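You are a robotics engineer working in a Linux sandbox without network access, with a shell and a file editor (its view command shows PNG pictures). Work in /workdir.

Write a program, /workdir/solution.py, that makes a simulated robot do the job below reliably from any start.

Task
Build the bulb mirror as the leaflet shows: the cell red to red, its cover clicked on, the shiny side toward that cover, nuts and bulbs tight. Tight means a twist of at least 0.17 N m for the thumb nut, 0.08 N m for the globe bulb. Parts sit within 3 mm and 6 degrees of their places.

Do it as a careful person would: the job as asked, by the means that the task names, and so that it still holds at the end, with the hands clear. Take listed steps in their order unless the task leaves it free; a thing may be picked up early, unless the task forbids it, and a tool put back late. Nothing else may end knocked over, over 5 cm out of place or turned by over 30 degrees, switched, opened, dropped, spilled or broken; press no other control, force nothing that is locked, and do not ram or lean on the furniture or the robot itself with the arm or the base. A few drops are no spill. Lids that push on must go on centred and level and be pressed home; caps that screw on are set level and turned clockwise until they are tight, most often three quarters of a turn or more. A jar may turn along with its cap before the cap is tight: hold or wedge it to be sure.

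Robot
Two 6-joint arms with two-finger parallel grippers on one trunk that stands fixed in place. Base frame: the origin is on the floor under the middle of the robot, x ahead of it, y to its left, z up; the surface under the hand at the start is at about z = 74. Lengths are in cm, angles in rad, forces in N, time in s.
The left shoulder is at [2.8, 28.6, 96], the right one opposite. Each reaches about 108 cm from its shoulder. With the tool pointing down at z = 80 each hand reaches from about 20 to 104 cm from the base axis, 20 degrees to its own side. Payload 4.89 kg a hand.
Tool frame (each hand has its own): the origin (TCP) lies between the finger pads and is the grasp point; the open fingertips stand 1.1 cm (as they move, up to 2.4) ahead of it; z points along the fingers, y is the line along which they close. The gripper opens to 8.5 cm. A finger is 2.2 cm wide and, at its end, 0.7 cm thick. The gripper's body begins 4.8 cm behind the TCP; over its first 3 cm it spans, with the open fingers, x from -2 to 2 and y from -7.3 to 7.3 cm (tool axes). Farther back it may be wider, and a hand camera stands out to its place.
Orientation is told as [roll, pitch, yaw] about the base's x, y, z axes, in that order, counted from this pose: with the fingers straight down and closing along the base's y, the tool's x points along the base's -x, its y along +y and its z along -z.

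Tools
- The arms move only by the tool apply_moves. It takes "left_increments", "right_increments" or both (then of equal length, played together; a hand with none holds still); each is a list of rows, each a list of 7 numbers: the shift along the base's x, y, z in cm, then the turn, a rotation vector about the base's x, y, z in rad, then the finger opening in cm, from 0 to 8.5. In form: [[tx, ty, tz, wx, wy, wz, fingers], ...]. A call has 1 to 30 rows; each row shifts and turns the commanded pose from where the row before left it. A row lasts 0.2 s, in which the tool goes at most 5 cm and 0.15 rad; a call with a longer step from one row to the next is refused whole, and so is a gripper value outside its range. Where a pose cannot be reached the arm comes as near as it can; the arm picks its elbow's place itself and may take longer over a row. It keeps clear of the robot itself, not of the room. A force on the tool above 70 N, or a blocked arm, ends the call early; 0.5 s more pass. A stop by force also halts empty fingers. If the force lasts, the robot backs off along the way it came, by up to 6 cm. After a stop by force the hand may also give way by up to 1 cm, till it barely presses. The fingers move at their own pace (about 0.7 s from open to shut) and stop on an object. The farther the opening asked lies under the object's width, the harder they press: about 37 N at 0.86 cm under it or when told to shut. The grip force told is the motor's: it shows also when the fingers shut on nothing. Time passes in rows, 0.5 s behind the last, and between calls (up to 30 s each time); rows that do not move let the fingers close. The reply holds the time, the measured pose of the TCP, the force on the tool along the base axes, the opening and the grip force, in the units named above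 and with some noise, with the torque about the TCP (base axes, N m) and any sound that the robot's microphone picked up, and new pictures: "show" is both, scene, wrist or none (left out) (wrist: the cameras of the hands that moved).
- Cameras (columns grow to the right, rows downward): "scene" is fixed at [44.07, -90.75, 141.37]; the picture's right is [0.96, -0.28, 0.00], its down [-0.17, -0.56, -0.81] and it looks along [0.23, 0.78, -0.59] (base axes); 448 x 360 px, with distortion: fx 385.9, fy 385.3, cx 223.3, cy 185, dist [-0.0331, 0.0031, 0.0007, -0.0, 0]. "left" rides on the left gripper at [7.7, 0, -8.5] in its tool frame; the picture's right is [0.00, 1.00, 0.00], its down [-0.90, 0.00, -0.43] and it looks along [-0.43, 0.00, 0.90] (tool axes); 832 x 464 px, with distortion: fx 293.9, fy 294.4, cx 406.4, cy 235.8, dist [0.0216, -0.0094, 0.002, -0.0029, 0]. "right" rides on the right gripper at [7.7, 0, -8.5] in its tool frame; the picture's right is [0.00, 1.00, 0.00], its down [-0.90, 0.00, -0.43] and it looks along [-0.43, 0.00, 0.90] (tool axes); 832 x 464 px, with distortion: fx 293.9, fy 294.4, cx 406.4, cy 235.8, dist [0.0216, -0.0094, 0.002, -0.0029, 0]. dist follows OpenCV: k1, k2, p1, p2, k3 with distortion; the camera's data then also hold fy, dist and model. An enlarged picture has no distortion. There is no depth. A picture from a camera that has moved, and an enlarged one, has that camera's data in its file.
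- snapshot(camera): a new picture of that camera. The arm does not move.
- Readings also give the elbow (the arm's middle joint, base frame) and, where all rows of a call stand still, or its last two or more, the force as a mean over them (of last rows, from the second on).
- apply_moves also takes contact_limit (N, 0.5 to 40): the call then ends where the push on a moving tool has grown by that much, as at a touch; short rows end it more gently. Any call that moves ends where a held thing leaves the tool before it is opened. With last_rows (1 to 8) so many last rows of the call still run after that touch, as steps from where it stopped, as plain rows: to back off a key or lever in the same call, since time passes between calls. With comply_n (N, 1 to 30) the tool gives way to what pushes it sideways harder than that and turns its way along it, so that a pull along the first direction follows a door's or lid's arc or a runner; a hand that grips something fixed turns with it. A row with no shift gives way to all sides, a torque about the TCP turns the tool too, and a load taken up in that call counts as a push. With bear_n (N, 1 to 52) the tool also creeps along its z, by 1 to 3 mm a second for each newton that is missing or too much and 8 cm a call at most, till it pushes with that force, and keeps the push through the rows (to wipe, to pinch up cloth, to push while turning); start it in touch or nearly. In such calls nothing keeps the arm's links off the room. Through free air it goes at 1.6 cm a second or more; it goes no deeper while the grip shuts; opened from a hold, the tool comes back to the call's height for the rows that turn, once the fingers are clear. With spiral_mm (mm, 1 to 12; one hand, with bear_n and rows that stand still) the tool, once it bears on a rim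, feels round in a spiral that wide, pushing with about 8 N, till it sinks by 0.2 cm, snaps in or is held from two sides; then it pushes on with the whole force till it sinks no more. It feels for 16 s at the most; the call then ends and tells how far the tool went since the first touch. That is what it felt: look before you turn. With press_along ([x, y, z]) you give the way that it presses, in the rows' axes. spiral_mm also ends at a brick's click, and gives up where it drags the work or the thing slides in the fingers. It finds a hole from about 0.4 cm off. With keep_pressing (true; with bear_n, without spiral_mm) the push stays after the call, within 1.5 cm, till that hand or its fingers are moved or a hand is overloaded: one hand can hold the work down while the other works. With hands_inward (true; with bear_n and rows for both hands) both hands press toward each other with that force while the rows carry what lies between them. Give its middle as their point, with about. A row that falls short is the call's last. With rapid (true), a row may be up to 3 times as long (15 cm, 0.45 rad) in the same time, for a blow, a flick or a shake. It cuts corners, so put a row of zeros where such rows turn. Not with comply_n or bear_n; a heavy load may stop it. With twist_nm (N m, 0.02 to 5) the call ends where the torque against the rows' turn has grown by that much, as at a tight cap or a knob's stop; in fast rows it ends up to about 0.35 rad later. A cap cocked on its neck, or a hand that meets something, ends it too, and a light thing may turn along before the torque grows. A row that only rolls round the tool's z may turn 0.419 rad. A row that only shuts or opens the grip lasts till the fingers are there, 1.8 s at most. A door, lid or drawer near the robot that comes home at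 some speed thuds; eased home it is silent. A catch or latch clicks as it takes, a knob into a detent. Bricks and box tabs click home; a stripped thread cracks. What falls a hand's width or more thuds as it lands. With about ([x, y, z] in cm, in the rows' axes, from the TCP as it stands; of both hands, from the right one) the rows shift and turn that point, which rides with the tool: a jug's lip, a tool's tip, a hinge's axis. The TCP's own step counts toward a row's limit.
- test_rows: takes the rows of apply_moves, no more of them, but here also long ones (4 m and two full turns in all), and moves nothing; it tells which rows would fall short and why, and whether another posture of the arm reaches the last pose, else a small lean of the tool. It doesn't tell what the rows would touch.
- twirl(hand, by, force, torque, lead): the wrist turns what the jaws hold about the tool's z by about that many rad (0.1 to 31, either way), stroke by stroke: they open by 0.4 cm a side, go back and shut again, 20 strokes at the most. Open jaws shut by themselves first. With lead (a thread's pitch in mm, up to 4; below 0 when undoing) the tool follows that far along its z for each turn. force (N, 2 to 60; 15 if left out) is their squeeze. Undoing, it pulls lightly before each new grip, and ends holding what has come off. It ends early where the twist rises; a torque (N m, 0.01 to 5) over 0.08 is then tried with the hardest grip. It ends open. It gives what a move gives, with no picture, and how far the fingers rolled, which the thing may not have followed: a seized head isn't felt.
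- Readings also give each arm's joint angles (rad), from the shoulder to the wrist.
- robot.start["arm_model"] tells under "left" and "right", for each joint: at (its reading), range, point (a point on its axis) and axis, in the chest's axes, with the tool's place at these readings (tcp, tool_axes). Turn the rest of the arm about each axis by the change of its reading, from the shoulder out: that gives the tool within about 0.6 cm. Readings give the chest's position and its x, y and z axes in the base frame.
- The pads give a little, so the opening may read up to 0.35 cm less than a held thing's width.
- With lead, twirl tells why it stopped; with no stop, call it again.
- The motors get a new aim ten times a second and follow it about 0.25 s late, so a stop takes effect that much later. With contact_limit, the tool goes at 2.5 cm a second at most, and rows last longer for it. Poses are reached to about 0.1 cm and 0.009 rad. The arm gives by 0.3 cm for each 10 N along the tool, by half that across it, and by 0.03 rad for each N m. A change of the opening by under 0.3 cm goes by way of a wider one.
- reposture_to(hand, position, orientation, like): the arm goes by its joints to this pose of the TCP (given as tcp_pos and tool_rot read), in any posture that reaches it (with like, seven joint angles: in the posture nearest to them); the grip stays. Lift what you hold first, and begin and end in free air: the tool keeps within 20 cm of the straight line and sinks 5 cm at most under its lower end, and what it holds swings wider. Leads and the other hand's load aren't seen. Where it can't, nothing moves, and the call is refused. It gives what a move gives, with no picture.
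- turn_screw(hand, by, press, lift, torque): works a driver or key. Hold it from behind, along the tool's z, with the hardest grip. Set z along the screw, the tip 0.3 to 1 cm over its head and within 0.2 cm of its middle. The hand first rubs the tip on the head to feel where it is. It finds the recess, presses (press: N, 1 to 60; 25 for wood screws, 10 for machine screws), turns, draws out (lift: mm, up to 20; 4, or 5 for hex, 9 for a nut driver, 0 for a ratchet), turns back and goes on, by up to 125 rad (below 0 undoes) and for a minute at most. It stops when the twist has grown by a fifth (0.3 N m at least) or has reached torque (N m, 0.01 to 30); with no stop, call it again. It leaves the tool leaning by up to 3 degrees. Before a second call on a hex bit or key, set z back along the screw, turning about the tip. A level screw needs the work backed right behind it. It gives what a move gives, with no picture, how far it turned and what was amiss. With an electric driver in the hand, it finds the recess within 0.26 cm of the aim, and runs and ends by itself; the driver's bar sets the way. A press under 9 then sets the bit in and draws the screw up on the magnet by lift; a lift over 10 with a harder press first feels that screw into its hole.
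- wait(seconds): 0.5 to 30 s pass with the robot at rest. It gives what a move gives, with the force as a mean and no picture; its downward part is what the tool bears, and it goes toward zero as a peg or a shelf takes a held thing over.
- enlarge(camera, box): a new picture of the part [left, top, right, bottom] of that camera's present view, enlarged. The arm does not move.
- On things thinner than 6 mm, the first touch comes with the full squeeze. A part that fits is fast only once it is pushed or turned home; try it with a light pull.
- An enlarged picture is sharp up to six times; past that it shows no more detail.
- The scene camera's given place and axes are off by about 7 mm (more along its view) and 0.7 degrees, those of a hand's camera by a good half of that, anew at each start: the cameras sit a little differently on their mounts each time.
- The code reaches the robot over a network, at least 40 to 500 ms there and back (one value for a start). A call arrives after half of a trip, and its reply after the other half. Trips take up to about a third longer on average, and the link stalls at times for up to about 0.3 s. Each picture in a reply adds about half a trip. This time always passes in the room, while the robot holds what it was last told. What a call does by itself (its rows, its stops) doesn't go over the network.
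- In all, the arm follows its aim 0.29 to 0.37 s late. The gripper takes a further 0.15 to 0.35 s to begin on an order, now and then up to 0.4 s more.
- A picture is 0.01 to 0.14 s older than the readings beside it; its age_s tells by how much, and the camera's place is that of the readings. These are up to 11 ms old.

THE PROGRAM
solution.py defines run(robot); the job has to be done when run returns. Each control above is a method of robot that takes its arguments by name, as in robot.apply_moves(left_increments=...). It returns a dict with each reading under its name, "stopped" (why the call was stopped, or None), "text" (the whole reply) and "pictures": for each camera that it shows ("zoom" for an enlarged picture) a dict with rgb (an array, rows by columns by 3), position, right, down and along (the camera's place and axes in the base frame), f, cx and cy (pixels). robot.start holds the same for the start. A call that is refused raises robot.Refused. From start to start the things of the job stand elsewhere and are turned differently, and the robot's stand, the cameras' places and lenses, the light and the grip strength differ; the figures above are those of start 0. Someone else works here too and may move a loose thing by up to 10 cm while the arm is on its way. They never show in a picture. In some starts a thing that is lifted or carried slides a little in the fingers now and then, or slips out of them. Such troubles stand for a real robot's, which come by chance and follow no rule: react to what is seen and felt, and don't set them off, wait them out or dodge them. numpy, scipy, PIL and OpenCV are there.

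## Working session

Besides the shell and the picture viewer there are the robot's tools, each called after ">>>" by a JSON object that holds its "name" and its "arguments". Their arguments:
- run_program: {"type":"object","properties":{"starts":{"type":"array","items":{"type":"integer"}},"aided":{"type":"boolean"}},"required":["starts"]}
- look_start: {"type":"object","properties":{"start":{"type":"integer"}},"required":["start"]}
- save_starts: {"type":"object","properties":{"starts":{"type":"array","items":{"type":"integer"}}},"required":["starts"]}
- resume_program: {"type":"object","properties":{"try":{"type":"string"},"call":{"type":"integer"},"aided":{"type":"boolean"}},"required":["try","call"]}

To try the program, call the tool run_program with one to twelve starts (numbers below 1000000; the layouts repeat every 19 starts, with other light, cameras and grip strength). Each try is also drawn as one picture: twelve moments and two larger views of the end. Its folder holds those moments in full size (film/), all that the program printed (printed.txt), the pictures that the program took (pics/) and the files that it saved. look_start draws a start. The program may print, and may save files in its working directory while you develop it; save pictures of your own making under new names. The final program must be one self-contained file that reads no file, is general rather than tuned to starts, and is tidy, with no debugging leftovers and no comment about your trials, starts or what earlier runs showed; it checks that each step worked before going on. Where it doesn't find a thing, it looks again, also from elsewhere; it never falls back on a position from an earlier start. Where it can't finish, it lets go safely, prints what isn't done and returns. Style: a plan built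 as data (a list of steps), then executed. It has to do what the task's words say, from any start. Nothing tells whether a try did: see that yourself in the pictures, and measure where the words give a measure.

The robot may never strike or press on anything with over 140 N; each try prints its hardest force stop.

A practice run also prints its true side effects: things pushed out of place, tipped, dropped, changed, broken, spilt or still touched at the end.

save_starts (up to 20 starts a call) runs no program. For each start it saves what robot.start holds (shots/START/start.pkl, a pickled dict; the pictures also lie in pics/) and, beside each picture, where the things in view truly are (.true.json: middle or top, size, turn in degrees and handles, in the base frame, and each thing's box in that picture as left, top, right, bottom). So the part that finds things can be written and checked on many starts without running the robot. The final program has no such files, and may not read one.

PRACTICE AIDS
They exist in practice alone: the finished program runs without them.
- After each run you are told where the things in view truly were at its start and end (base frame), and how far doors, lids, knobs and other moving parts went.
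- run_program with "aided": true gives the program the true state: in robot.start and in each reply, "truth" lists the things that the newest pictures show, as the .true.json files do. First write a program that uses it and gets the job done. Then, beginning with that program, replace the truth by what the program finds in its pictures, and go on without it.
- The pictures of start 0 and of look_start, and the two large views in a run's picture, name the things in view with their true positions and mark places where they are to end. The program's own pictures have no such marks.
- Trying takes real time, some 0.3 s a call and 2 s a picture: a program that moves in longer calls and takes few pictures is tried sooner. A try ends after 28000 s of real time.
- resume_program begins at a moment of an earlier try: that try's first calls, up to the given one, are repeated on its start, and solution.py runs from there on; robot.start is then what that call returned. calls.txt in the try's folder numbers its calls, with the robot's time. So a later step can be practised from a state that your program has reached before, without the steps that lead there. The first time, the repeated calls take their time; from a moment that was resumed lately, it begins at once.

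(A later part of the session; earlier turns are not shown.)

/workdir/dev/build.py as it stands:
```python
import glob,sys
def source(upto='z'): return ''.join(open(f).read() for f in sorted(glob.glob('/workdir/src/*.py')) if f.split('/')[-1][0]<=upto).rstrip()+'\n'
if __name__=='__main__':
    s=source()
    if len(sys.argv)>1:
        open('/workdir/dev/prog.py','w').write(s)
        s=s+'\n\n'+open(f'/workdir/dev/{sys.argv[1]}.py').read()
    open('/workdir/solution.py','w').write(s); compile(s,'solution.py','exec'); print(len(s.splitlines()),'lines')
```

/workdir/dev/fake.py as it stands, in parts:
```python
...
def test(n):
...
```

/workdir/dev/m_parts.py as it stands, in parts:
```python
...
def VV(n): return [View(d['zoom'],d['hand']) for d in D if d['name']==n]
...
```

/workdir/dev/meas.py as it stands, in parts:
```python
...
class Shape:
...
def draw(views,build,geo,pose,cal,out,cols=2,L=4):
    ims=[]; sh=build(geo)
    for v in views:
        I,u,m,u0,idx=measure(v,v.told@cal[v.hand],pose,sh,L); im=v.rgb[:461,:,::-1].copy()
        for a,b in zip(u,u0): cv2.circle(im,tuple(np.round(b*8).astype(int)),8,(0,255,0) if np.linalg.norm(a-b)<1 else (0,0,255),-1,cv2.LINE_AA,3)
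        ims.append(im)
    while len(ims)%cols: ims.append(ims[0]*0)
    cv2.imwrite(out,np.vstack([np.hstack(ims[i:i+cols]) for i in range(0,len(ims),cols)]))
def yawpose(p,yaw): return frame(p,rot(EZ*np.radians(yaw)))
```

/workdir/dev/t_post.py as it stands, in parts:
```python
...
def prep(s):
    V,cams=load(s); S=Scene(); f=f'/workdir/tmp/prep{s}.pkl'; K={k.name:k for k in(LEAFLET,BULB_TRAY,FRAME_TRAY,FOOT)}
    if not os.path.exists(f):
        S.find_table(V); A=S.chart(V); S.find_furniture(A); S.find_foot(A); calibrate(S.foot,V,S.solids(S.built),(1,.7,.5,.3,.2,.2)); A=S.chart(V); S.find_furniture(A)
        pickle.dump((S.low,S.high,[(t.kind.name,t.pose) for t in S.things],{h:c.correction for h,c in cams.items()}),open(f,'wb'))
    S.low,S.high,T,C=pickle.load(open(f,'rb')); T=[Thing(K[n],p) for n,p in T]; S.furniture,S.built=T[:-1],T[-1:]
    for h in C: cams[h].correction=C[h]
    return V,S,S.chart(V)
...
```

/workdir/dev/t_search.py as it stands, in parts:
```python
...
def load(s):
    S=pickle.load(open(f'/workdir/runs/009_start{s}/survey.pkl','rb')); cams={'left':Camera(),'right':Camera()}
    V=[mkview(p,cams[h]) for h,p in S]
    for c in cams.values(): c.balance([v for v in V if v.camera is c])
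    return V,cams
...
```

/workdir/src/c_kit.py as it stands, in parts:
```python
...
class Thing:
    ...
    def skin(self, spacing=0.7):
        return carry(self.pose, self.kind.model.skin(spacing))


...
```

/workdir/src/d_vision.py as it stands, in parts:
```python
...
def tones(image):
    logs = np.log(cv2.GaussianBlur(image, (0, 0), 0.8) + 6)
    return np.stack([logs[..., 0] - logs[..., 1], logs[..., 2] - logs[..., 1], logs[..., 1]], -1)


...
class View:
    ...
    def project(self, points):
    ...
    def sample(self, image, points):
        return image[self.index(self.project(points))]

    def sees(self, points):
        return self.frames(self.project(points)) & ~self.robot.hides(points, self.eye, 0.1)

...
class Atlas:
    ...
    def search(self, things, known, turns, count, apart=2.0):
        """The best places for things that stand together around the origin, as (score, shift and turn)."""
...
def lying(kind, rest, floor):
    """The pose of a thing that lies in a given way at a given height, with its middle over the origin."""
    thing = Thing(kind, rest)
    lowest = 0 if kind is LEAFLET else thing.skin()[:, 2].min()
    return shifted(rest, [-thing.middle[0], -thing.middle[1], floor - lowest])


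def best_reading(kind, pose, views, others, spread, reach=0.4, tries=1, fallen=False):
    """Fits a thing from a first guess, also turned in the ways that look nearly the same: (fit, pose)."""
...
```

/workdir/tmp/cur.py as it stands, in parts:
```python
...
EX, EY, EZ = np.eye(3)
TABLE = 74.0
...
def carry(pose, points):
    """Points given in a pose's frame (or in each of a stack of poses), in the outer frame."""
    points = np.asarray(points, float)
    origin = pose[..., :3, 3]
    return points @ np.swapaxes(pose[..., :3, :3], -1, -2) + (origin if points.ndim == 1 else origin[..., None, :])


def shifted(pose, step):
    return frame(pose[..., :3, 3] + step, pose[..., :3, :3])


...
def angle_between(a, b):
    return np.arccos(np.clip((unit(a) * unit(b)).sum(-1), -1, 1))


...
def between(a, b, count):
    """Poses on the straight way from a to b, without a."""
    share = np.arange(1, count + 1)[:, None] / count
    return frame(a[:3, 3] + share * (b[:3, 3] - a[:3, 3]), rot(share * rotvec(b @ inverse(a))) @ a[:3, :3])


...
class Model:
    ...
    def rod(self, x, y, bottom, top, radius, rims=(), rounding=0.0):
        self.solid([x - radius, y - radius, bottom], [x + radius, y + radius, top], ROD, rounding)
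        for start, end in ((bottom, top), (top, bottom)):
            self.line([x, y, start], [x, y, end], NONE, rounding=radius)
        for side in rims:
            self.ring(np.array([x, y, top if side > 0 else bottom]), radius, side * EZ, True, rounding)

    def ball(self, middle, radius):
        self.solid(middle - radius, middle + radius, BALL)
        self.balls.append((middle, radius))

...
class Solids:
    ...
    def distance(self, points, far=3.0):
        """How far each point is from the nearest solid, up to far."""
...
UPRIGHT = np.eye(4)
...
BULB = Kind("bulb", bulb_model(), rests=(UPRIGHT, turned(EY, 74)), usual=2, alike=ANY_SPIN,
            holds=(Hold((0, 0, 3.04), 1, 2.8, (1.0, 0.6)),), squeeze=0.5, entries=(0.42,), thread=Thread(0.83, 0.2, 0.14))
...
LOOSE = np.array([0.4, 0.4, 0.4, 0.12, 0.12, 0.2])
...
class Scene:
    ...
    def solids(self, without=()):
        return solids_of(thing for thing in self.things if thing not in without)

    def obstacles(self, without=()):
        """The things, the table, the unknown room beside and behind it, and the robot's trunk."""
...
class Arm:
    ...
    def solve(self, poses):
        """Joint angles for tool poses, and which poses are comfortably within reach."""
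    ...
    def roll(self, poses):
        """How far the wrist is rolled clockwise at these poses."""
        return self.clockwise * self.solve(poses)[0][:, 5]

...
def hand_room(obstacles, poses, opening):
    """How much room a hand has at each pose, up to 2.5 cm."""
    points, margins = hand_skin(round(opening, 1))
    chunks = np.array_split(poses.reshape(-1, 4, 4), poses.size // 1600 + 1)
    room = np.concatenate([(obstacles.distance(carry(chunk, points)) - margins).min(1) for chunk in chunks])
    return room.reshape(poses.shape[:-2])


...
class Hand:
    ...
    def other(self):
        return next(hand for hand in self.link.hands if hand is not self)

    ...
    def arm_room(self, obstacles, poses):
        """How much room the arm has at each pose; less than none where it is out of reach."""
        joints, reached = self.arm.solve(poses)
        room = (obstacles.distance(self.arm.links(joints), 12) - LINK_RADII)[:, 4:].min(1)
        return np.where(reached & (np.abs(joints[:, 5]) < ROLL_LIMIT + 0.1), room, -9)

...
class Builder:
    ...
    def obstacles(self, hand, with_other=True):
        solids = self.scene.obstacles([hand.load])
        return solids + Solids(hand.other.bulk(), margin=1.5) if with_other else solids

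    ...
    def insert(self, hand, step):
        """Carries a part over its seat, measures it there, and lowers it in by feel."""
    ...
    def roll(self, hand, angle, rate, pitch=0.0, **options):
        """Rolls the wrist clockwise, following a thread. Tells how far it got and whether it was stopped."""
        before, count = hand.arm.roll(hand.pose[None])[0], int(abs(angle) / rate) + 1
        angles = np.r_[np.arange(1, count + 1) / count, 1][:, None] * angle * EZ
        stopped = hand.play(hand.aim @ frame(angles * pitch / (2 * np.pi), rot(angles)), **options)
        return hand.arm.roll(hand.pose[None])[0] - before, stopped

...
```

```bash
        pickle.dump((S.low,S.high,[(t.kind.name,t.pose) for t in S.things]),open(f,'wb'))
    low,high,T=pickle.load(open(f,'rb')); return low,high,[Thing(K[n],p) for n,p in T]
class Fake:
    class Refused(Exception): pass
    def __init__(s,n):
        s.start=pickle.load(open(f'/workdir/shots/{n}/start.pkl','rb')); s.r=dict(s.start); s.t=0; s.calls=s.pics=0; s.turned={}
    def bind(s,b): s.b=b; s.pose={h.side:h.pose for h in b.hands}
    def out(s,**k):
        for h,p in s.pose.items():
            s.r[h+'_tcp_pos']=p[:3,3].round(2); s.r[h+'_tool_rot']=Rotation.from_matrix(p[:3,:3]@DOWN).as_euler('xyz').round(3)
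        s.calls+=1; return {**s.r,'stopped':None,**k}
    def snapshot(s,camera):
        h=[h for h in s.b.hands if h.side==camera][0]; c=s.pose[camera]@h.mount; s.pics+=1; s.t+=.5
        p=dict(s.start['pictures'][camera],position=c[:3,3],right=c[:3,0],down=c[:3,1],along=c[:3,2]); return s.out(pictures={camera:p,'zoom':p})
    def enlarge(s,camera,box):
        assert 0<=box[0]<box[2]<=832 and 0<=box[1]<box[3]<=464,box
        return s.snapshot(camera)
    def wait(s,seconds): s.t+=seconds; return s.out()
    def apply_moves(s,contact_limit=None,twist_nm=None,**k):
        (name,rows),=[(a,b) for a,b in k.items() if a.endswith('ments')]; side=name.split('_')[0]; h=[h for h in s.b.hands if h.side==side][0]; rows=np.array(rows); assert 1<=len(rows)<=30
        P=[]; p=s.pose[side]; stop=None; sc=s.b.scene; s.t+=.9
        for r in rows:
            lim=.419 if norm(np.cross(r[3:6],p[:3,2]))<.01 else .15
            if norm(r[:3])>5 or norm(r[3:6])>lim or not 0<=r[6]<=8.5: print('REFUSED',r); raise s.Refused(str(r))
            p=frame(p[:3,3]+r[:3],rot(r[3:6])@p[:3,:3]); s.t+=.2
            if h.load and contact_limit and r[2]<0:
                t=Thing(h.load.kind,p@h.held); floor=t.skin()[:,2].min()-TABLE
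                for st in PLAN:
                    seat=s.b.seats(st)[0]
                    if st.kind is t.kind and norm(Thing(t.kind,seat).middle[:2]-t.middle[:2])<1: floor=t.middle[2]-Thing(t.kind,seat).middle[2]
                if floor<0: p=shifted(p,-floor*EZ); stop='contact'
            if twist_nm:
                key=len(sc.built); s.turned[key]=s.turned.get(key,0)-r[5]; th=sc.built[-1].kind.thread
                if s.turned[key]>th.start/th.pitch*6.283: stop='twist'
            P.append(p)
            if stop: break
        s.pose[side]=p; P=np.array(P); j,ok=h.arm.solve(P)
        if not ok.all() or np.abs(j[:,5]).max()>3.05 or np.abs(np.diff(j,axis=0)).max(initial=0)>.6: print('  !! reach',side,ok.mean(),np.abs(j[:,5]).max())
        near=[t for t in sc.things if t.kind.holds and min(norm(carry(t.pose,o.point)-carry(p,[0,0,1.6])) for o in t.kind.holds)<1.5]
        room=min(hand_room(s.b.scene.obstacles(near+[h.load])+Solids(h.other.bulk()),P,rows[-1,6] if not h.load else h.hold.width).min(),1) if len(P)>1 and norm(rows[:,:6]).max()>0 else 1
        if room<-.05: print('  !! room',side,round(room,2),p[:3,3],[f.name for f in traceback.extract_stack()][-7:-3])
        w=rows[-1,6]; f=0
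        for t in near+[h.load]*bool(h.load):
            o=max(t.kind.holds,key=lambda o:abs(t.pose[:3,o.across]@p[:3,1]))
            if w<o.width: w,f=o.width-.03,10
        s.r[side+'_grip_width']=w; s.r[side+'_finger_force']=f; s.r[side+'_moment']=[0,0,.3*bool(twist_nm and stop)] if twist_nm else s.r[side+'_moment']
        return s.out(stopped=stop)
def test(n):
    low,high,T=scene_of(n); robot=Fake(n); print('=====',n,len(T))
    cur.fit=lambda *a,**k:Fit(np.eye(4),100,100,1); cur.edge_tally=lambda *a:(100,100); cur.calibrate=lambda *a:None; Camera.balance=lambda *a:None
    def table(s,v): s.low,s.high=low,high
    def furn(s,a): s.furniture=s.furniture or [t for t in T if t.kind in(LEAFLET,BULB_TRAY,FRAME_TRAY)]
    def foot(s,a): s.built=s.built or [t for t in T if t.kind is FOOT]; return True
    def parts(b,a): b.scene.loose=[t for t in T if t.kind.holds and t not in b.scene.built]
    Scene.find_table,Scene.find_furniture,Scene.find_foot,Builder.find_parts=table,furn,foot,parts; Scene.chart=lambda s,v:None
    def init(b,r): INIT(b,r); r.bind(b)
    def plan(sc,hands,part,*a):
        t0=time.time(); g=PG(sc,hands,part,*a)
        print(f'  grasp {part.kind.name}',g and f'{g.hand.side} cost {g.cost:.2f} hold{part.kind.holds.index(g.hold)} open {g.opening:.1f} lean {lean(part.pose@g.tool):.2f}/{lean(g.target@g.tool):.2f}',f'{time.time()-t0:.1f}s t={robot.t:.0f} calls {robot.calls} pics {robot.pics} cpu {time.time()-T0:.0f}'); return g
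    Builder.__init__=init; cur.plan_grasp=plan; T0=time.time(); cur.print=lambda m:m.startswith('Done') or print(m)
    try: run(robot)
    except Exception: traceback.print_exc()
    print(f'end t={robot.t:.0f} calls {robot.calls} pics {robot.pics} cpu {time.time()-T0:.0f}')
INIT,PG=Builder.__init__,plan_grasp
if __name__=='__main__':
    if sys.argv[1]=='prep':
        for n in map(int,sys.argv[2:]):
            T=scene_of(n)[2]; tr=truth(n); NAMES['mirror panel']=PANEL; o=''
            for t in T[4:]:
                sk=t.skin(); c=(sk.min(0)+sk.max(0))/2; d=min([norm(u['centre']-c) for u in tr if NAMES[u['name']] is t.kind]+[99])
                if d>.6: o+=f' {t.kind.name} {d:.1f}'
            print(n,len(T),o,flush=True)
    else:
        for n in map(int,sys.argv[1:]): test(n)
E
export OMP_NUM_THREADS=1 OPENBLAS_NUM_THREADS=1; (python dev/fake.py prep 8 0 1 3 6 7 > tmp/p1.txt 2>&1 &); sleep 3; python dev/fake.py prep 9 12 13 14 15 18; sleep 20; cat tmp/p1.txt
```

```text
9 15 
12 15  light bar 0.7
13 15 
14 15 
15 15 
18 15 
8 14 
0 15 
1 15 
3 15 
6 15 
7 15 
```

```bash
cd /workdir; export OMP_NUM_THREADS=1 OPENBLAS_NUM_THREADS=1; (python dev/fake.py 0 > tmp/f0.txt 2>&1 &); cat > tmp/t8.py <<'E'
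import sys; sys.path.insert(0,'/workdir/dev')
from t_post import *
for s in (8,13):
  V,S,A=prep(s)
  for rest in BULB.rests:
    p=lying(BULB,rest,TABLE+.25)
    for sc,ch in A.search([Thing(BULB,p)],S.things,[0] if rest is UPRIGHT else range(0,360,12),7):
        r,q=best_reading(BULB,ch@p,V,S.solids(),LOOSE,.6,5)
        print(f'  {sc:.2f}',ch[:2,3],round(yaw(ch)),'->',Thing(BULB,q).middle,round(yaw(q)),f'tilt {np.degrees(angle_between(q[:3,2],EZ)):.0f} e{r.edges:.2f} c{r.colour:.2f} m{r.matched:.0f}')
    print()
  if s==8:
    for v in V:
        P=np.array([[81.5,-34.,75.4]])
        if v.sees(P)[0]: print(v.sample(tones(v.image),P)-v.camera.table_tone)
E
python tmp/t8.py; sleep 30; cat tmp/f0.txt
```

```text
  0.78 [ 43.  -23.5] 0 -> [ 43.08 -23.8   77.13] 0 tilt 3 e0.86 c0.98 m37
  0.64 [ 59.5 -27.5] 0 -> [ 59.68 -27.04  77.68] 0 tilt 8 e0.81 c0.99 m71
  0.56 [ 80.5 -34. ] 0 -> [ 80.61 -34.3   75.71] -1 tilt 16 e0.70 c0.99 m49
  0.27 [ 78.5 -34. ] 0 -> [ 79.92 -33.79  76.19] -5 tilt 25 e0.45 c0.86 m37
  0.23 [ 60.  -25.5] 0 -> [ 60.33 -26.33  76.31] 0 tilt 0 e0.45 c0.49 m32
  0.23 [ 43.  -25.5] 0 -> [ 42.93 -25.18  77.37] 2 tilt 28 e0.38 c0.46 m18
  0.21 [ 61.5 -27. ] 0 -> [ 60.29 -27.45  76.51] -1 tilt 22 e0.47 c0.74 m36

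  0.84 [ 80.5 -34.5] -144 -> [ 80.61 -34.29  75.67] -155 tilt 66 e0.68 c0.99 m50
  0.72 [ 43. -24.] -72 -> [ 43.07 -23.79  77.12] -78 tilt 68 e0.63 c0.98 m33
  0.60 [ 60.  -27.5] -60 -> [ 59.52 -27.59  76.21] -66 tilt 51 e0.50 c0.72 m45
  0.44 [ 82.5 -34. ] -96 -> [ 81.17 -34.17  75.08] -83 tilt 86 e0.45 c0.93 m36
  0.35 [ 75.5 -12.5] -120 -> [ 75.99 -12.27  75.2 ] -128 tilt 85 e0.85 c0.76 m39
  0.34 [ 95.5 -27.5] -144 -> [ 96.47 -26.85  75.4 ] -144 tilt 74 e0.10 c0.04 m2
  0.31 [53.5  6.5] 0 -> [53.14  6.53 75.27] 10 tilt 89 e0.42 c0.26 m57

[[0.12 0.03 0.27]]
[[0.12 0.02 0.14]]
[[0.13 0.03 0.25]]
[[0.11 0.02 0.27]]
[[0.12 0.03 0.39]]
  0.77 [ 43. -24.] 0 -> [ 43.17 -24.    77.05] 0 tilt 6 e0.84 c0.96 m36
  0.68 [ 52.  -17.5] 0 -> [ 52.09 -17.49  77.47] 0 tilt 1 e0.82 c0.99 m70
  0.43 [48.5 -6. ] 0 -> [47.96 -6.49 76.64] 0 tilt 0 e0.51 c0.81 m26
  0.23 [47.  -7.5] 0 -> [48.04 -6.81 76.26] 0 tilt 0 e0.56 c0.83 m27
  0.19 [ 54.  -17.5] 0 -> [ 53.05 -17.6   76.47] -8 tilt 10 e0.39 c0.51 m33
  0.18 [ 45.  -23.5] 0 -> [ 44.01 -23.5   76.67] 0 tilt 9 e0.38 c0.60 m16
  0.18 [ 52.  -19.5] 0 -> [ 52.2  -19.1   77.18] 0 tilt 32 e0.47 c0.31 m44

  0.77 [48.  -6.5] -12 -> [48.35 -6.66 75.95] -24 tilt 64 e0.76 c0.96 m49
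  0.73 [ 43.5 -24. ] -108 -> [ 43.21 -24.16  76.64] -101 tilt 77 e0.60 c0.94 m31
  0.58 [ 52. -18.] -24 -> [ 52.54 -17.8   75.75] -23 tilt 59 e0.51 c0.57 m46
  0.36 [ 43.5 -26. ] -60 -> [ 43.34 -25.09  75.67] -58 tilt 85 e0.59 c0.67 m31
  0.35 [ 77.5 -12.5] 96 -> [ 77.04 -11.59  74.95] 99 tilt 87 e0.48 c0.61 m23
  0.29 [49. 10.] 180 -> [49.17 10.35 75.42] -167 tilt 87 e0.45 c0.35 m44
  0.29 [ 52. -16.] 0 -> [ 51.85 -16.5   75.63] 0 tilt 74 e0.23 c0.41 m21

===== 0 15
  grasp cell right cost 0.76 hold0 open 3.3 lean 0.02/0.00 3.6s t=81 calls 40 pics 19 cpu 7
  grasp cover right cost 0.25 hold0 open 4.8 lean 0.03/0.00 2.2s t=133 calls 65 pics 25 cpu 13
  grasp post right cost 1.14 hold0 open 3.5 lean 0.00/0.00 3.6s t=186 calls 91 pics 31 cpu 19
At the first post, groove inward: there is no free way for the right hand.
At the first post, groove inward: there is no free way for the right hand.
At the first post, groove inward: there is no free way for the right hand.
At the first post, groove inward: there is no free way for the right hand.
At the first post, groove inward: there is no free way for the right hand.
At the first post, groove inward: there is no free way for the right hand.
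Stopped: the first post, groove inward did not succeed. Not done: the first post, groove inward; the second post, groove inward; the panel, shiny side to the cover; the light bar; the first nut; the second nut; the middle bulb; the second bulb; the third bulb.
At setting a part down: the post cannot be set down as it is held.
At setting a part down: the post cannot be set down as it is held.
The right hand stays where it is: setting a part down did not succeed.
end t=212 calls 106 pics 32 cpu 47
```

```bash
cd /workdir; ls runs/005_start2/*.png runs/008_start2/*.png; cat > tmp/t9.py <<'E'
import sys; sys.path.insert(0,'/workdir/dev')
from t_post import *
ims=[]
for s,P in((8,[81.2,-34.4,75.2]),(13,[48.3,-6.6,75.3]),(8,[59.7,-27,76.7])):
  V,S,A=prep(s); n=0
  for v in V:
    if v.sees(np.array([P]))[0] and n<4:
        u=v.project(np.array(P)).astype(int); im=np.pad(v.rgb,((30,30),(30,30),(0,0)))[u[1]:u[1]+60,u[0]:u[0]+60]; ims.append(cv2.resize(im[...,::-1],(300,300),interpolation=cv2.INTER_CUBIC)); n+=1
  while n<4: ims.append(ims[0]*0); n+=1
cv2.imwrite('/workdir/tmp/a.png',np.vstack([np.hstack(ims[i:i+4]) for i in range(0,12,4)]))
E
python tmp/t9.py
```

```text
runs/005_start2/film.png
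runs/008_start2/b0.png
runs/008_start2/b1.png
runs/008_start2/film.png
runs/008_start2/n0.png
runs/008_start2/n1.png
runs/008_start2/n2.png
```

View /workdir/tmp/a.png

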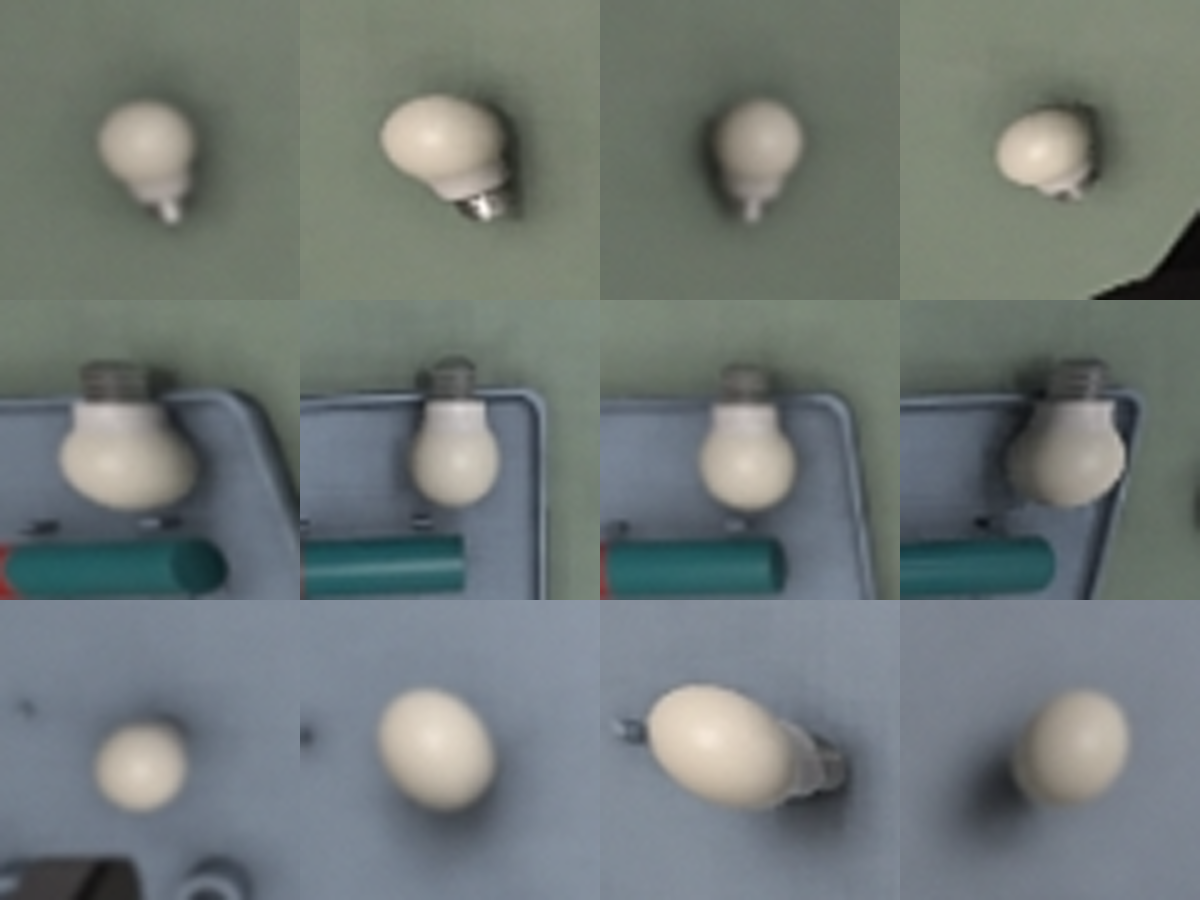

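```bash
cd /workdir; cat > tmp/t9.py <<'E'
import sys; sys.path.insert(0,'/workdir/dev')
from lib import *
D=pickle.load(open('/workdir/runs/005_start2/data.pkl','rb')); print(type(D)); 
try: print([(k,type(v)) for k,v in D.items()][:60])
except: print(len(D),[d[0] if isinstance(d,tuple) else type(d) for d in D])
E
python tmp/t9.py; cat dev/m_parts.py | head -60
```

```text
<class 'list'>
36 [<class 'dict'>, <class 'dict'>, <class 'dict'>, <class 'dict'>, <class 'dict'>, <class 'dict'>, <class 'dict'>, <class 'dict'>, <class 'dict'>, <class 'dict'>, <class 'dict'>, <class 'dict'>, <class 'dict'>, <class 'dict'>, <class 'dict'>, <class 'dict'>, <class 'dict'>, <class 'dict'>, <class 'dict'>, <class 'dict'>, <class 'dict'>, <class 'dict'>, <class 'dict'>, <class 'dict'>, <class 'dict'>, <class 'dict'>, <class 'dict'>, <class 'dict'>, <class 'dict'>, <class 'dict'>, <class 'dict'>, <class 'dict'>, <class 'dict'>, <class 'dict'>, <class 'dict'>, <class 'dict'>]
from meas import *
D=pickle.load(open('/workdir/runs/005_start2/data.pkl','rb'))
fp,cal,fg=pickle.load(open('/workdir/tmp/cal5b.pkl','rb'))
def VV(n): return [View(d['zoom'],d['hand']) for d in D if d['name']==n]
def cover(g):
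    s=Shape(); s.box([-g['L'],-g['W'],0],[g['L'],g['W'],g['H']],g['r']); return s
def cell(g):
    s=Shape(); s.rod(0,0,-g['L'],g['L'],g['R'],ends=(-1,1),r=g['r']); 
    t=(np.arange(32)+.5)*2*np.pi/32; u=np.stack([np.cos(t),np.sin(t),0*t],1); s.add(u*g['R']+EZ*g['b'],np.cross(EZ,u),u,u,0,'band'); return s
def nut(g):
    s=Shape(); s.rod(0,0,g['z0'],g['H'],g['R'],ends=(-1,1)); s.ring(EZ*g['H'],g['hr'],EZ); return s
def bulb(g):
    s=Shape(); s.ball(EZ*g['c'],g['R']); s.rod(0,0,.15,g['z1'],g['r']); return s
def post(g):
    s=Shape(); a,b,w,H=g['a'],g['b'],g['w'],g['H']; s.solids.append(('b',np.array([-a,-w,0]),np.array([b,w,H]),0))
    s.line([-a,-w,H],[-a,w,H],EZ,-EX); s.line([g['gx'],-.4,H],[g['gx'],.4,H],EZ); s.line([-a,-w,0],[-a,w,0],-EZ,-EX)
    for k in(-1,1):
        for z,n in((H,EZ),(0,-EZ)):
            s.line([-a,k*w,z],[b,k*w,z],n,k*EY); s.line([b,k*w,z],[b,k*.55,z],n,EX)
        s.line([-a,k*w,0],[-a,k*w,H],-EX,k*EY); s.line([b,k*w,0],[b,k*w,H],EX,k*EY)
        s.line([g['gx'],k*g['gt'],H],[b,k*g['gt'],H],EZ); s.line([b,k*g['gw'],1],[b,k*g['gw'],H-1],EX)
    s.ring(EZ*H,g['cr'],EZ); s.ring(EZ*(H-g['cd']),g['hr'],EZ); s.solids[0][2][2]-=.5
    return s
def panel(g):
    s=Shape(); s.box([-g['L'],-g['T'],0],[g['L'],g['T'],g['H']],g['r']); return s
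def bar(g):
    s=Shape(); H=g['H']; s.box([-g['L'],-g['W'],0],[g['L'],g['W'],H])
    for k in(-1,1): s.ring([k*g['hx'],0,H],g['hr'],EZ,n=16)
    for k in(-1,0,1):
        s.rod(k*g['sx'],0,H,g['top'],g['R'],ends=(1,),r=g['r']); s.ring([k*g['sx'],0,g['top']],g['ir'],EZ,n=16)
    return s
M=dict(
cover=(cover,dict(L=4,W=1.65,H=2.5,r=.1),yawpose([46.7,-3.6,74],-29),(0,1,5)),
cell=(cell,dict(L=3.2,R=.9,r=.05,b=2.1),frame([53,-17.8,75.4],rot(EZ*np.radians(-96))@rot(EY*np.pi/2)),(0,1,2,3,5)),
nut=(nut,dict(z0=.3,H=1.3,R=1.2,hr=.32),yawpose([61.8,-7.5,74],0),(0,1)),
bulb=(bulb,dict(c=3.1,R=1.4,z1=1.1,r=.65),yawpose([67.7,-20.7,74.5],0),(0,1)),
post=(post,dict(a=1,b=1.4,w=1,H=11,gx=.7,gt=.5,gw=.32,cr=.52,hr=.36,cd=.2),yawpose([62.2,30.7,74.5],176),(0,1,5)),
panel=(panel,dict(L=9.15,T=.25,H=10.9,r=.03),yawpose([69.8,37.3,74.5],-94),(0,1,3,5)),
bar=(bar,dict(L=11.4,W=1.5,H=1.8,hx=10,hr=.35,sx=5.2,top=3.2,R=1.1,r=.05,ir=.85),frame([50.7,35.5,76.7],rot(EZ*np.radians(-90))@rot(EX*np.radians(10)))@frame([0,0,-1.6]),range(6)))
if __name__=='__main__':
  out={}
  for n in sys.argv[1:]:
    b,g,p,dof=M[n]; V=VV(n); print('=====',n)
    p,_,g=solve(V,b,g,p,cal,[],dof,Ls=(20,14,10),verbose=False)
    p,_,g=solve(V,b,g,p,cal,list(g),dof,Ls=(14,10,7,5,4,3,3))
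    draw(V[:4],b,g,p,cal,f'/workdir/tmp/d_{n}.png',cols=4)
```

```bash
cd /workdir; cat > tmp/t9.py <<'E'
import sys; sys.path.insert(0,'/workdir/dev')
from lib import *
D=pickle.load(open('/workdir/runs/005_start2/data.pkl','rb')); print([(d['name'],d['zoom']['rgb'].shape[:2]) for d in D])
ims=[]
for n in('bulb','nut'):
  for d in [d for d in D if d['name']==n][:4]:
    im=d['zoom']['rgb'][...,::-1]; h,w=im.shape[:2]; ims.append(cv2.resize(im[:,w//2-h//2:w//2+h//2],(440,440)))
while len(ims)%4: ims.append(ims[0]*0)
cv2.imwrite('/workdir/tmp/a.png',np.vstack([np.hstack(ims[i:i+4]) for i in range(0,len(ims),4)]))
E
python tmp/t9.py
```

```text
[('foot', (461, 832)), ('foot', (461, 832)), ('foot', (461, 832)), ('foot', (461, 832)), ('foot', (461, 832)), ('foot', (461, 832)), ('cell', (461, 832)), ('cell', (461, 832)), ('cell', (461, 832)), ('cover', (461, 832)), ('cover', (461, 832)), ('cover', (461, 832)), ('nut', (461, 832)), ('nut', (461, 832)), ('nut', (461, 832)), ('bulb', (461, 832)), ('bulb', (461, 832)), ('bulb', (461, 832)), ('foot', (461, 832)), ('foot', (461, 832)), ('foot', (461, 832)), ('foot', (461, 832)), ('foot', (461, 832)), ('foot', (461, 832)), ('bar', (461, 832)), ('bar', (461, 832)), ('bar', (461, 832)), ('bar', (461, 832)), ('post', (461, 832)), ('post', (461, 832)), ('post', (461, 832)), ('post', (461, 832)), ('panel', (461, 832)), ('panel', (461, 832)), ('panel', (461, 832)), ('panel', (461, 832))]
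```

View /workdir/tmp/a.png

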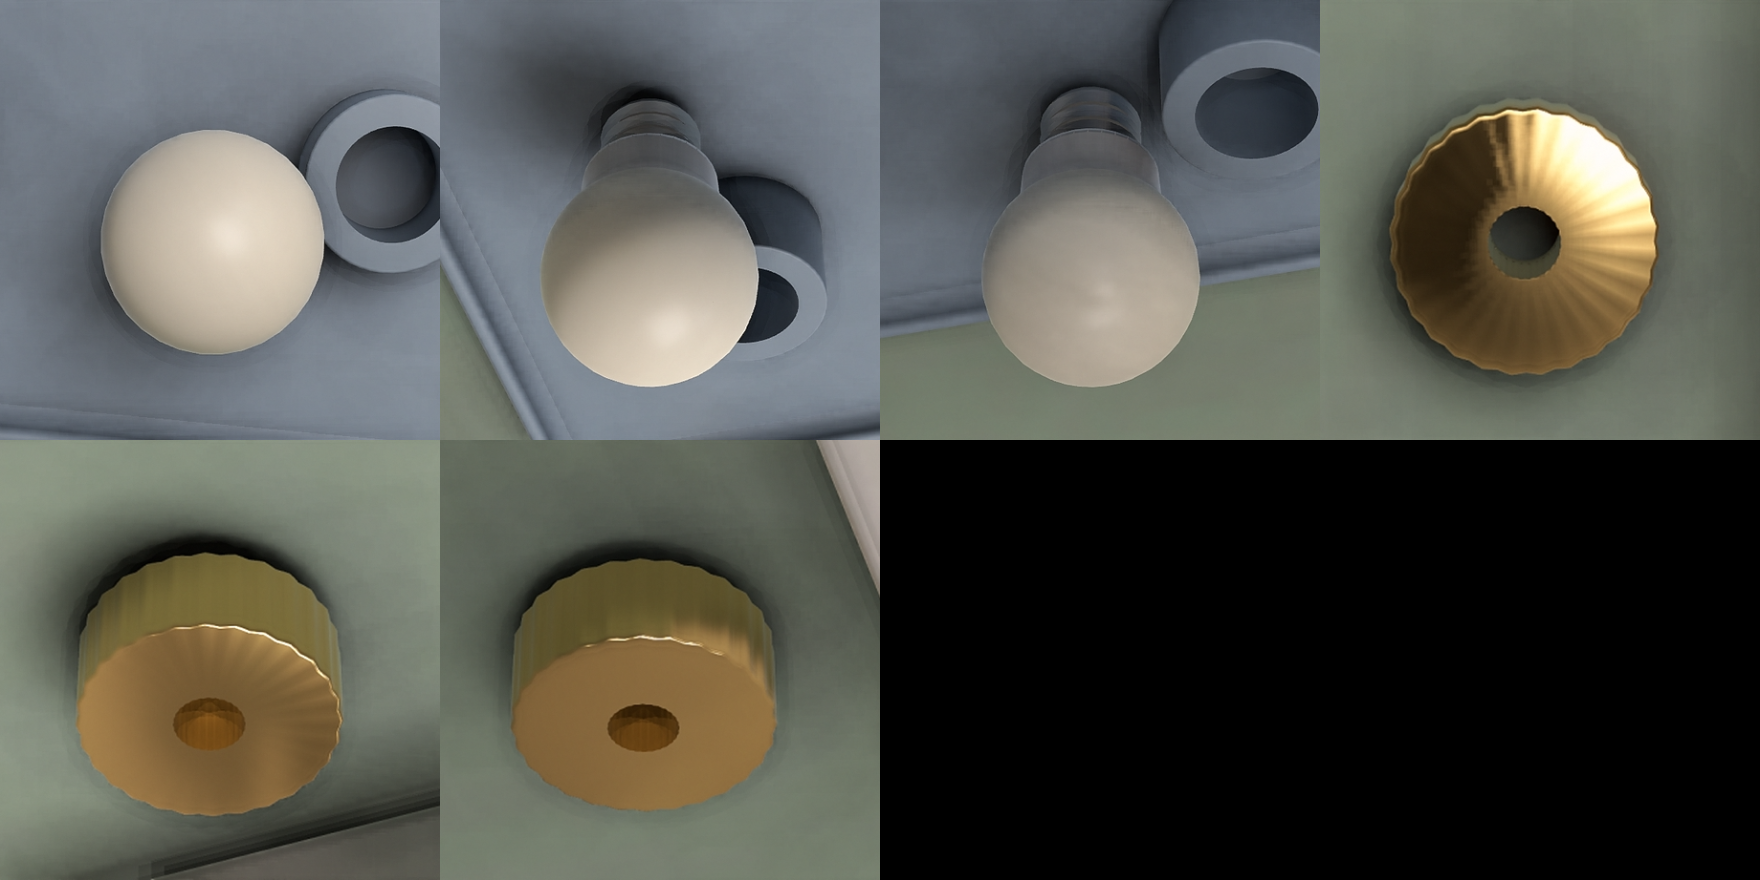

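```bash
cd /workdir/dev; cat > ../tmp/t9.py <<'E'
import sys; sys.path.insert(0,'/workdir/dev')
from m_parts import *
def bulb(g):
    s=Shape(); s.ball(EZ*g['c'],g['R']); s.rod(0,0,g['z0'],g['z1'],g['r'],ends=(-1,)); s.rod(0,0,g['z1'],2.1,g['rc'],ends=(-1,)); return s
b,g,p,dof=bulb,dict(c=3.04,R=1.4,z0=.1,z1=1.25,r=.7,rc=.95),yawpose([67.7,-20.7,74.5],0),(0,1); V=VV('bulb')
p,_,g=solve(V,b,g,p,cal,[],dof,Ls=(20,14,10),verbose=False)
p,_,g=solve(V,b,g,p,cal,list(g),dof,Ls=(14,10,7,5,4,3,3)); print(g)
draw(V[:4],b,g,p,cal,f'/workdir/tmp/a.png',cols=3)
E
python ../tmp/t9.py | tail -5
cd /workdir; cat > tmp/t10.py <<'E'
import sys; sys.path.insert(0,'/workdir/dev')
from fake import *
W=Builder.way
def way(b,hand,goal):
    r=W(b,hand,goal)
    if r is None:
        ob=b.obstacles(hand); P=np.stack([hand.aim,goal]); print('NOWAY',hand.side,P[:,:3,3],hand_room(ob,P,hand.width),hand.arm_room(ob,P),hand.arm.roll(P),hand.other.aim[:3,3],hand.load and ob.distance(carry(P@hand.held,hand.load.kind.model.skin(1.))).min(1))
        for z in (96,100,104,108,112):
            Q=between(shifted(P[0],(z-P[0,2,3])*EZ),shifted(P[1],(z-P[1,2,3])*EZ),6); print(z,hand_room(ob,Q,hand.width),hand.arm_room(ob,Q))
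        way.n+=1
        if way.n>1: sys.exit()
    return r
way.n=0; Builder.way=way; test(int(sys.argv[1]))
E
python tmp/t10.py 0
```

```text
pose [ 67.678 -20.657  74.5  ] [0. 0. 0.]
{'c': 3.028, 'R': 1.395, 'z0': 0.309, 'z1': 1.237, 'r': 0.703, 'rc': 0.902}
med|r| [(48, 0.14), (78, 0.5), (82, 1.05)]
{'c': np.float64(3.0276696241632437), 'R': np.float64(1.3952347609080724), 'z0': np.float64(0.3093737431706154), 'z1': np.float64(1.2367660138845393), 'r': np.float64(0.7033674638611912), 'rc': np.float64(0.901850447356951)}
===== 0 15
NOWAY right [[ 46.   -44.   112.  ]
 [ 81.01  -9.17 104.86]] [ 2.55 -4.42] [ 5.7 -6.3] [-0.37 -2.2 ] [ 77.76  -3.53 104.86] None
96 [ 2.55  2.55  2.55  2.55 -0.03 -1.84] [ 5.7  5.7  5.7  4.7 -2.3 -5.3]
100 [ 2.55  2.55  2.55  2.55  0.02 -2.93] [ 5.7  5.7  5.7  4.7 -1.3 -6.3]
104 [ 2.55  2.55  2.55  2.55 -0.54 -4.4 ] [ 5.7  5.7  5.7  4.7 -2.3 -6.3]
108 [ 2.55  2.55  2.55  2.55 -0.58 -4.99] [ 5.7  5.7  5.7  4.7 -2.3 -6.3]
112 [ 2.55  2.55  2.55  2.55 -0.54 -5.01] [ 5.7  5.7  5.7  5.7 -0.5 -9. ]
  grasp cell right cost 0.76 hold0 open 3.3 lean 0.02/0.00 4.5s t=81 calls 40 pics 19 cpu 9
  grasp cover right cost 0.25 hold0 open 4.8 lean 0.03/0.00 2.5s t=133 calls 65 pics 25 cpu 15
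  grasp post right cost 1.14 hold0 open 3.5 lean 0.00/0.00 3.5s t=186 calls 91 pics 31 cpu 23
NOWAY right [[ 69.62  15.84  87.72]
 [ 81.81 -16.44 102.22]] [2.55 2.55] [5.7 5.7] [0.67 1.58] [ 48.  42. 108.] [2.99 1.7 ]
96 [2.55 2.55 2.55 2.55 2.55 2.55] [5.7 5.7 5.7 5.7 5.7 5.7]
100 [2.55 2.55 2.55 2.55 2.55 2.55] [5.7 5.7 5.7 5.7 5.7 5.7]
104 [2.55 2.55 2.55 2.55 2.55 2.55] [5.7 5.7 5.7 5.7 5.7 5.7]
108 [2.55 2.55 2.55 2.55 2.55 2.55] [-9.   5.7  5.7  5.7  5.7  5.7]
112 [2.55 2.55 2.55 2.55 2.55 2.55] [-9.  -9.  -9.   5.7  5.7  5.7]
```

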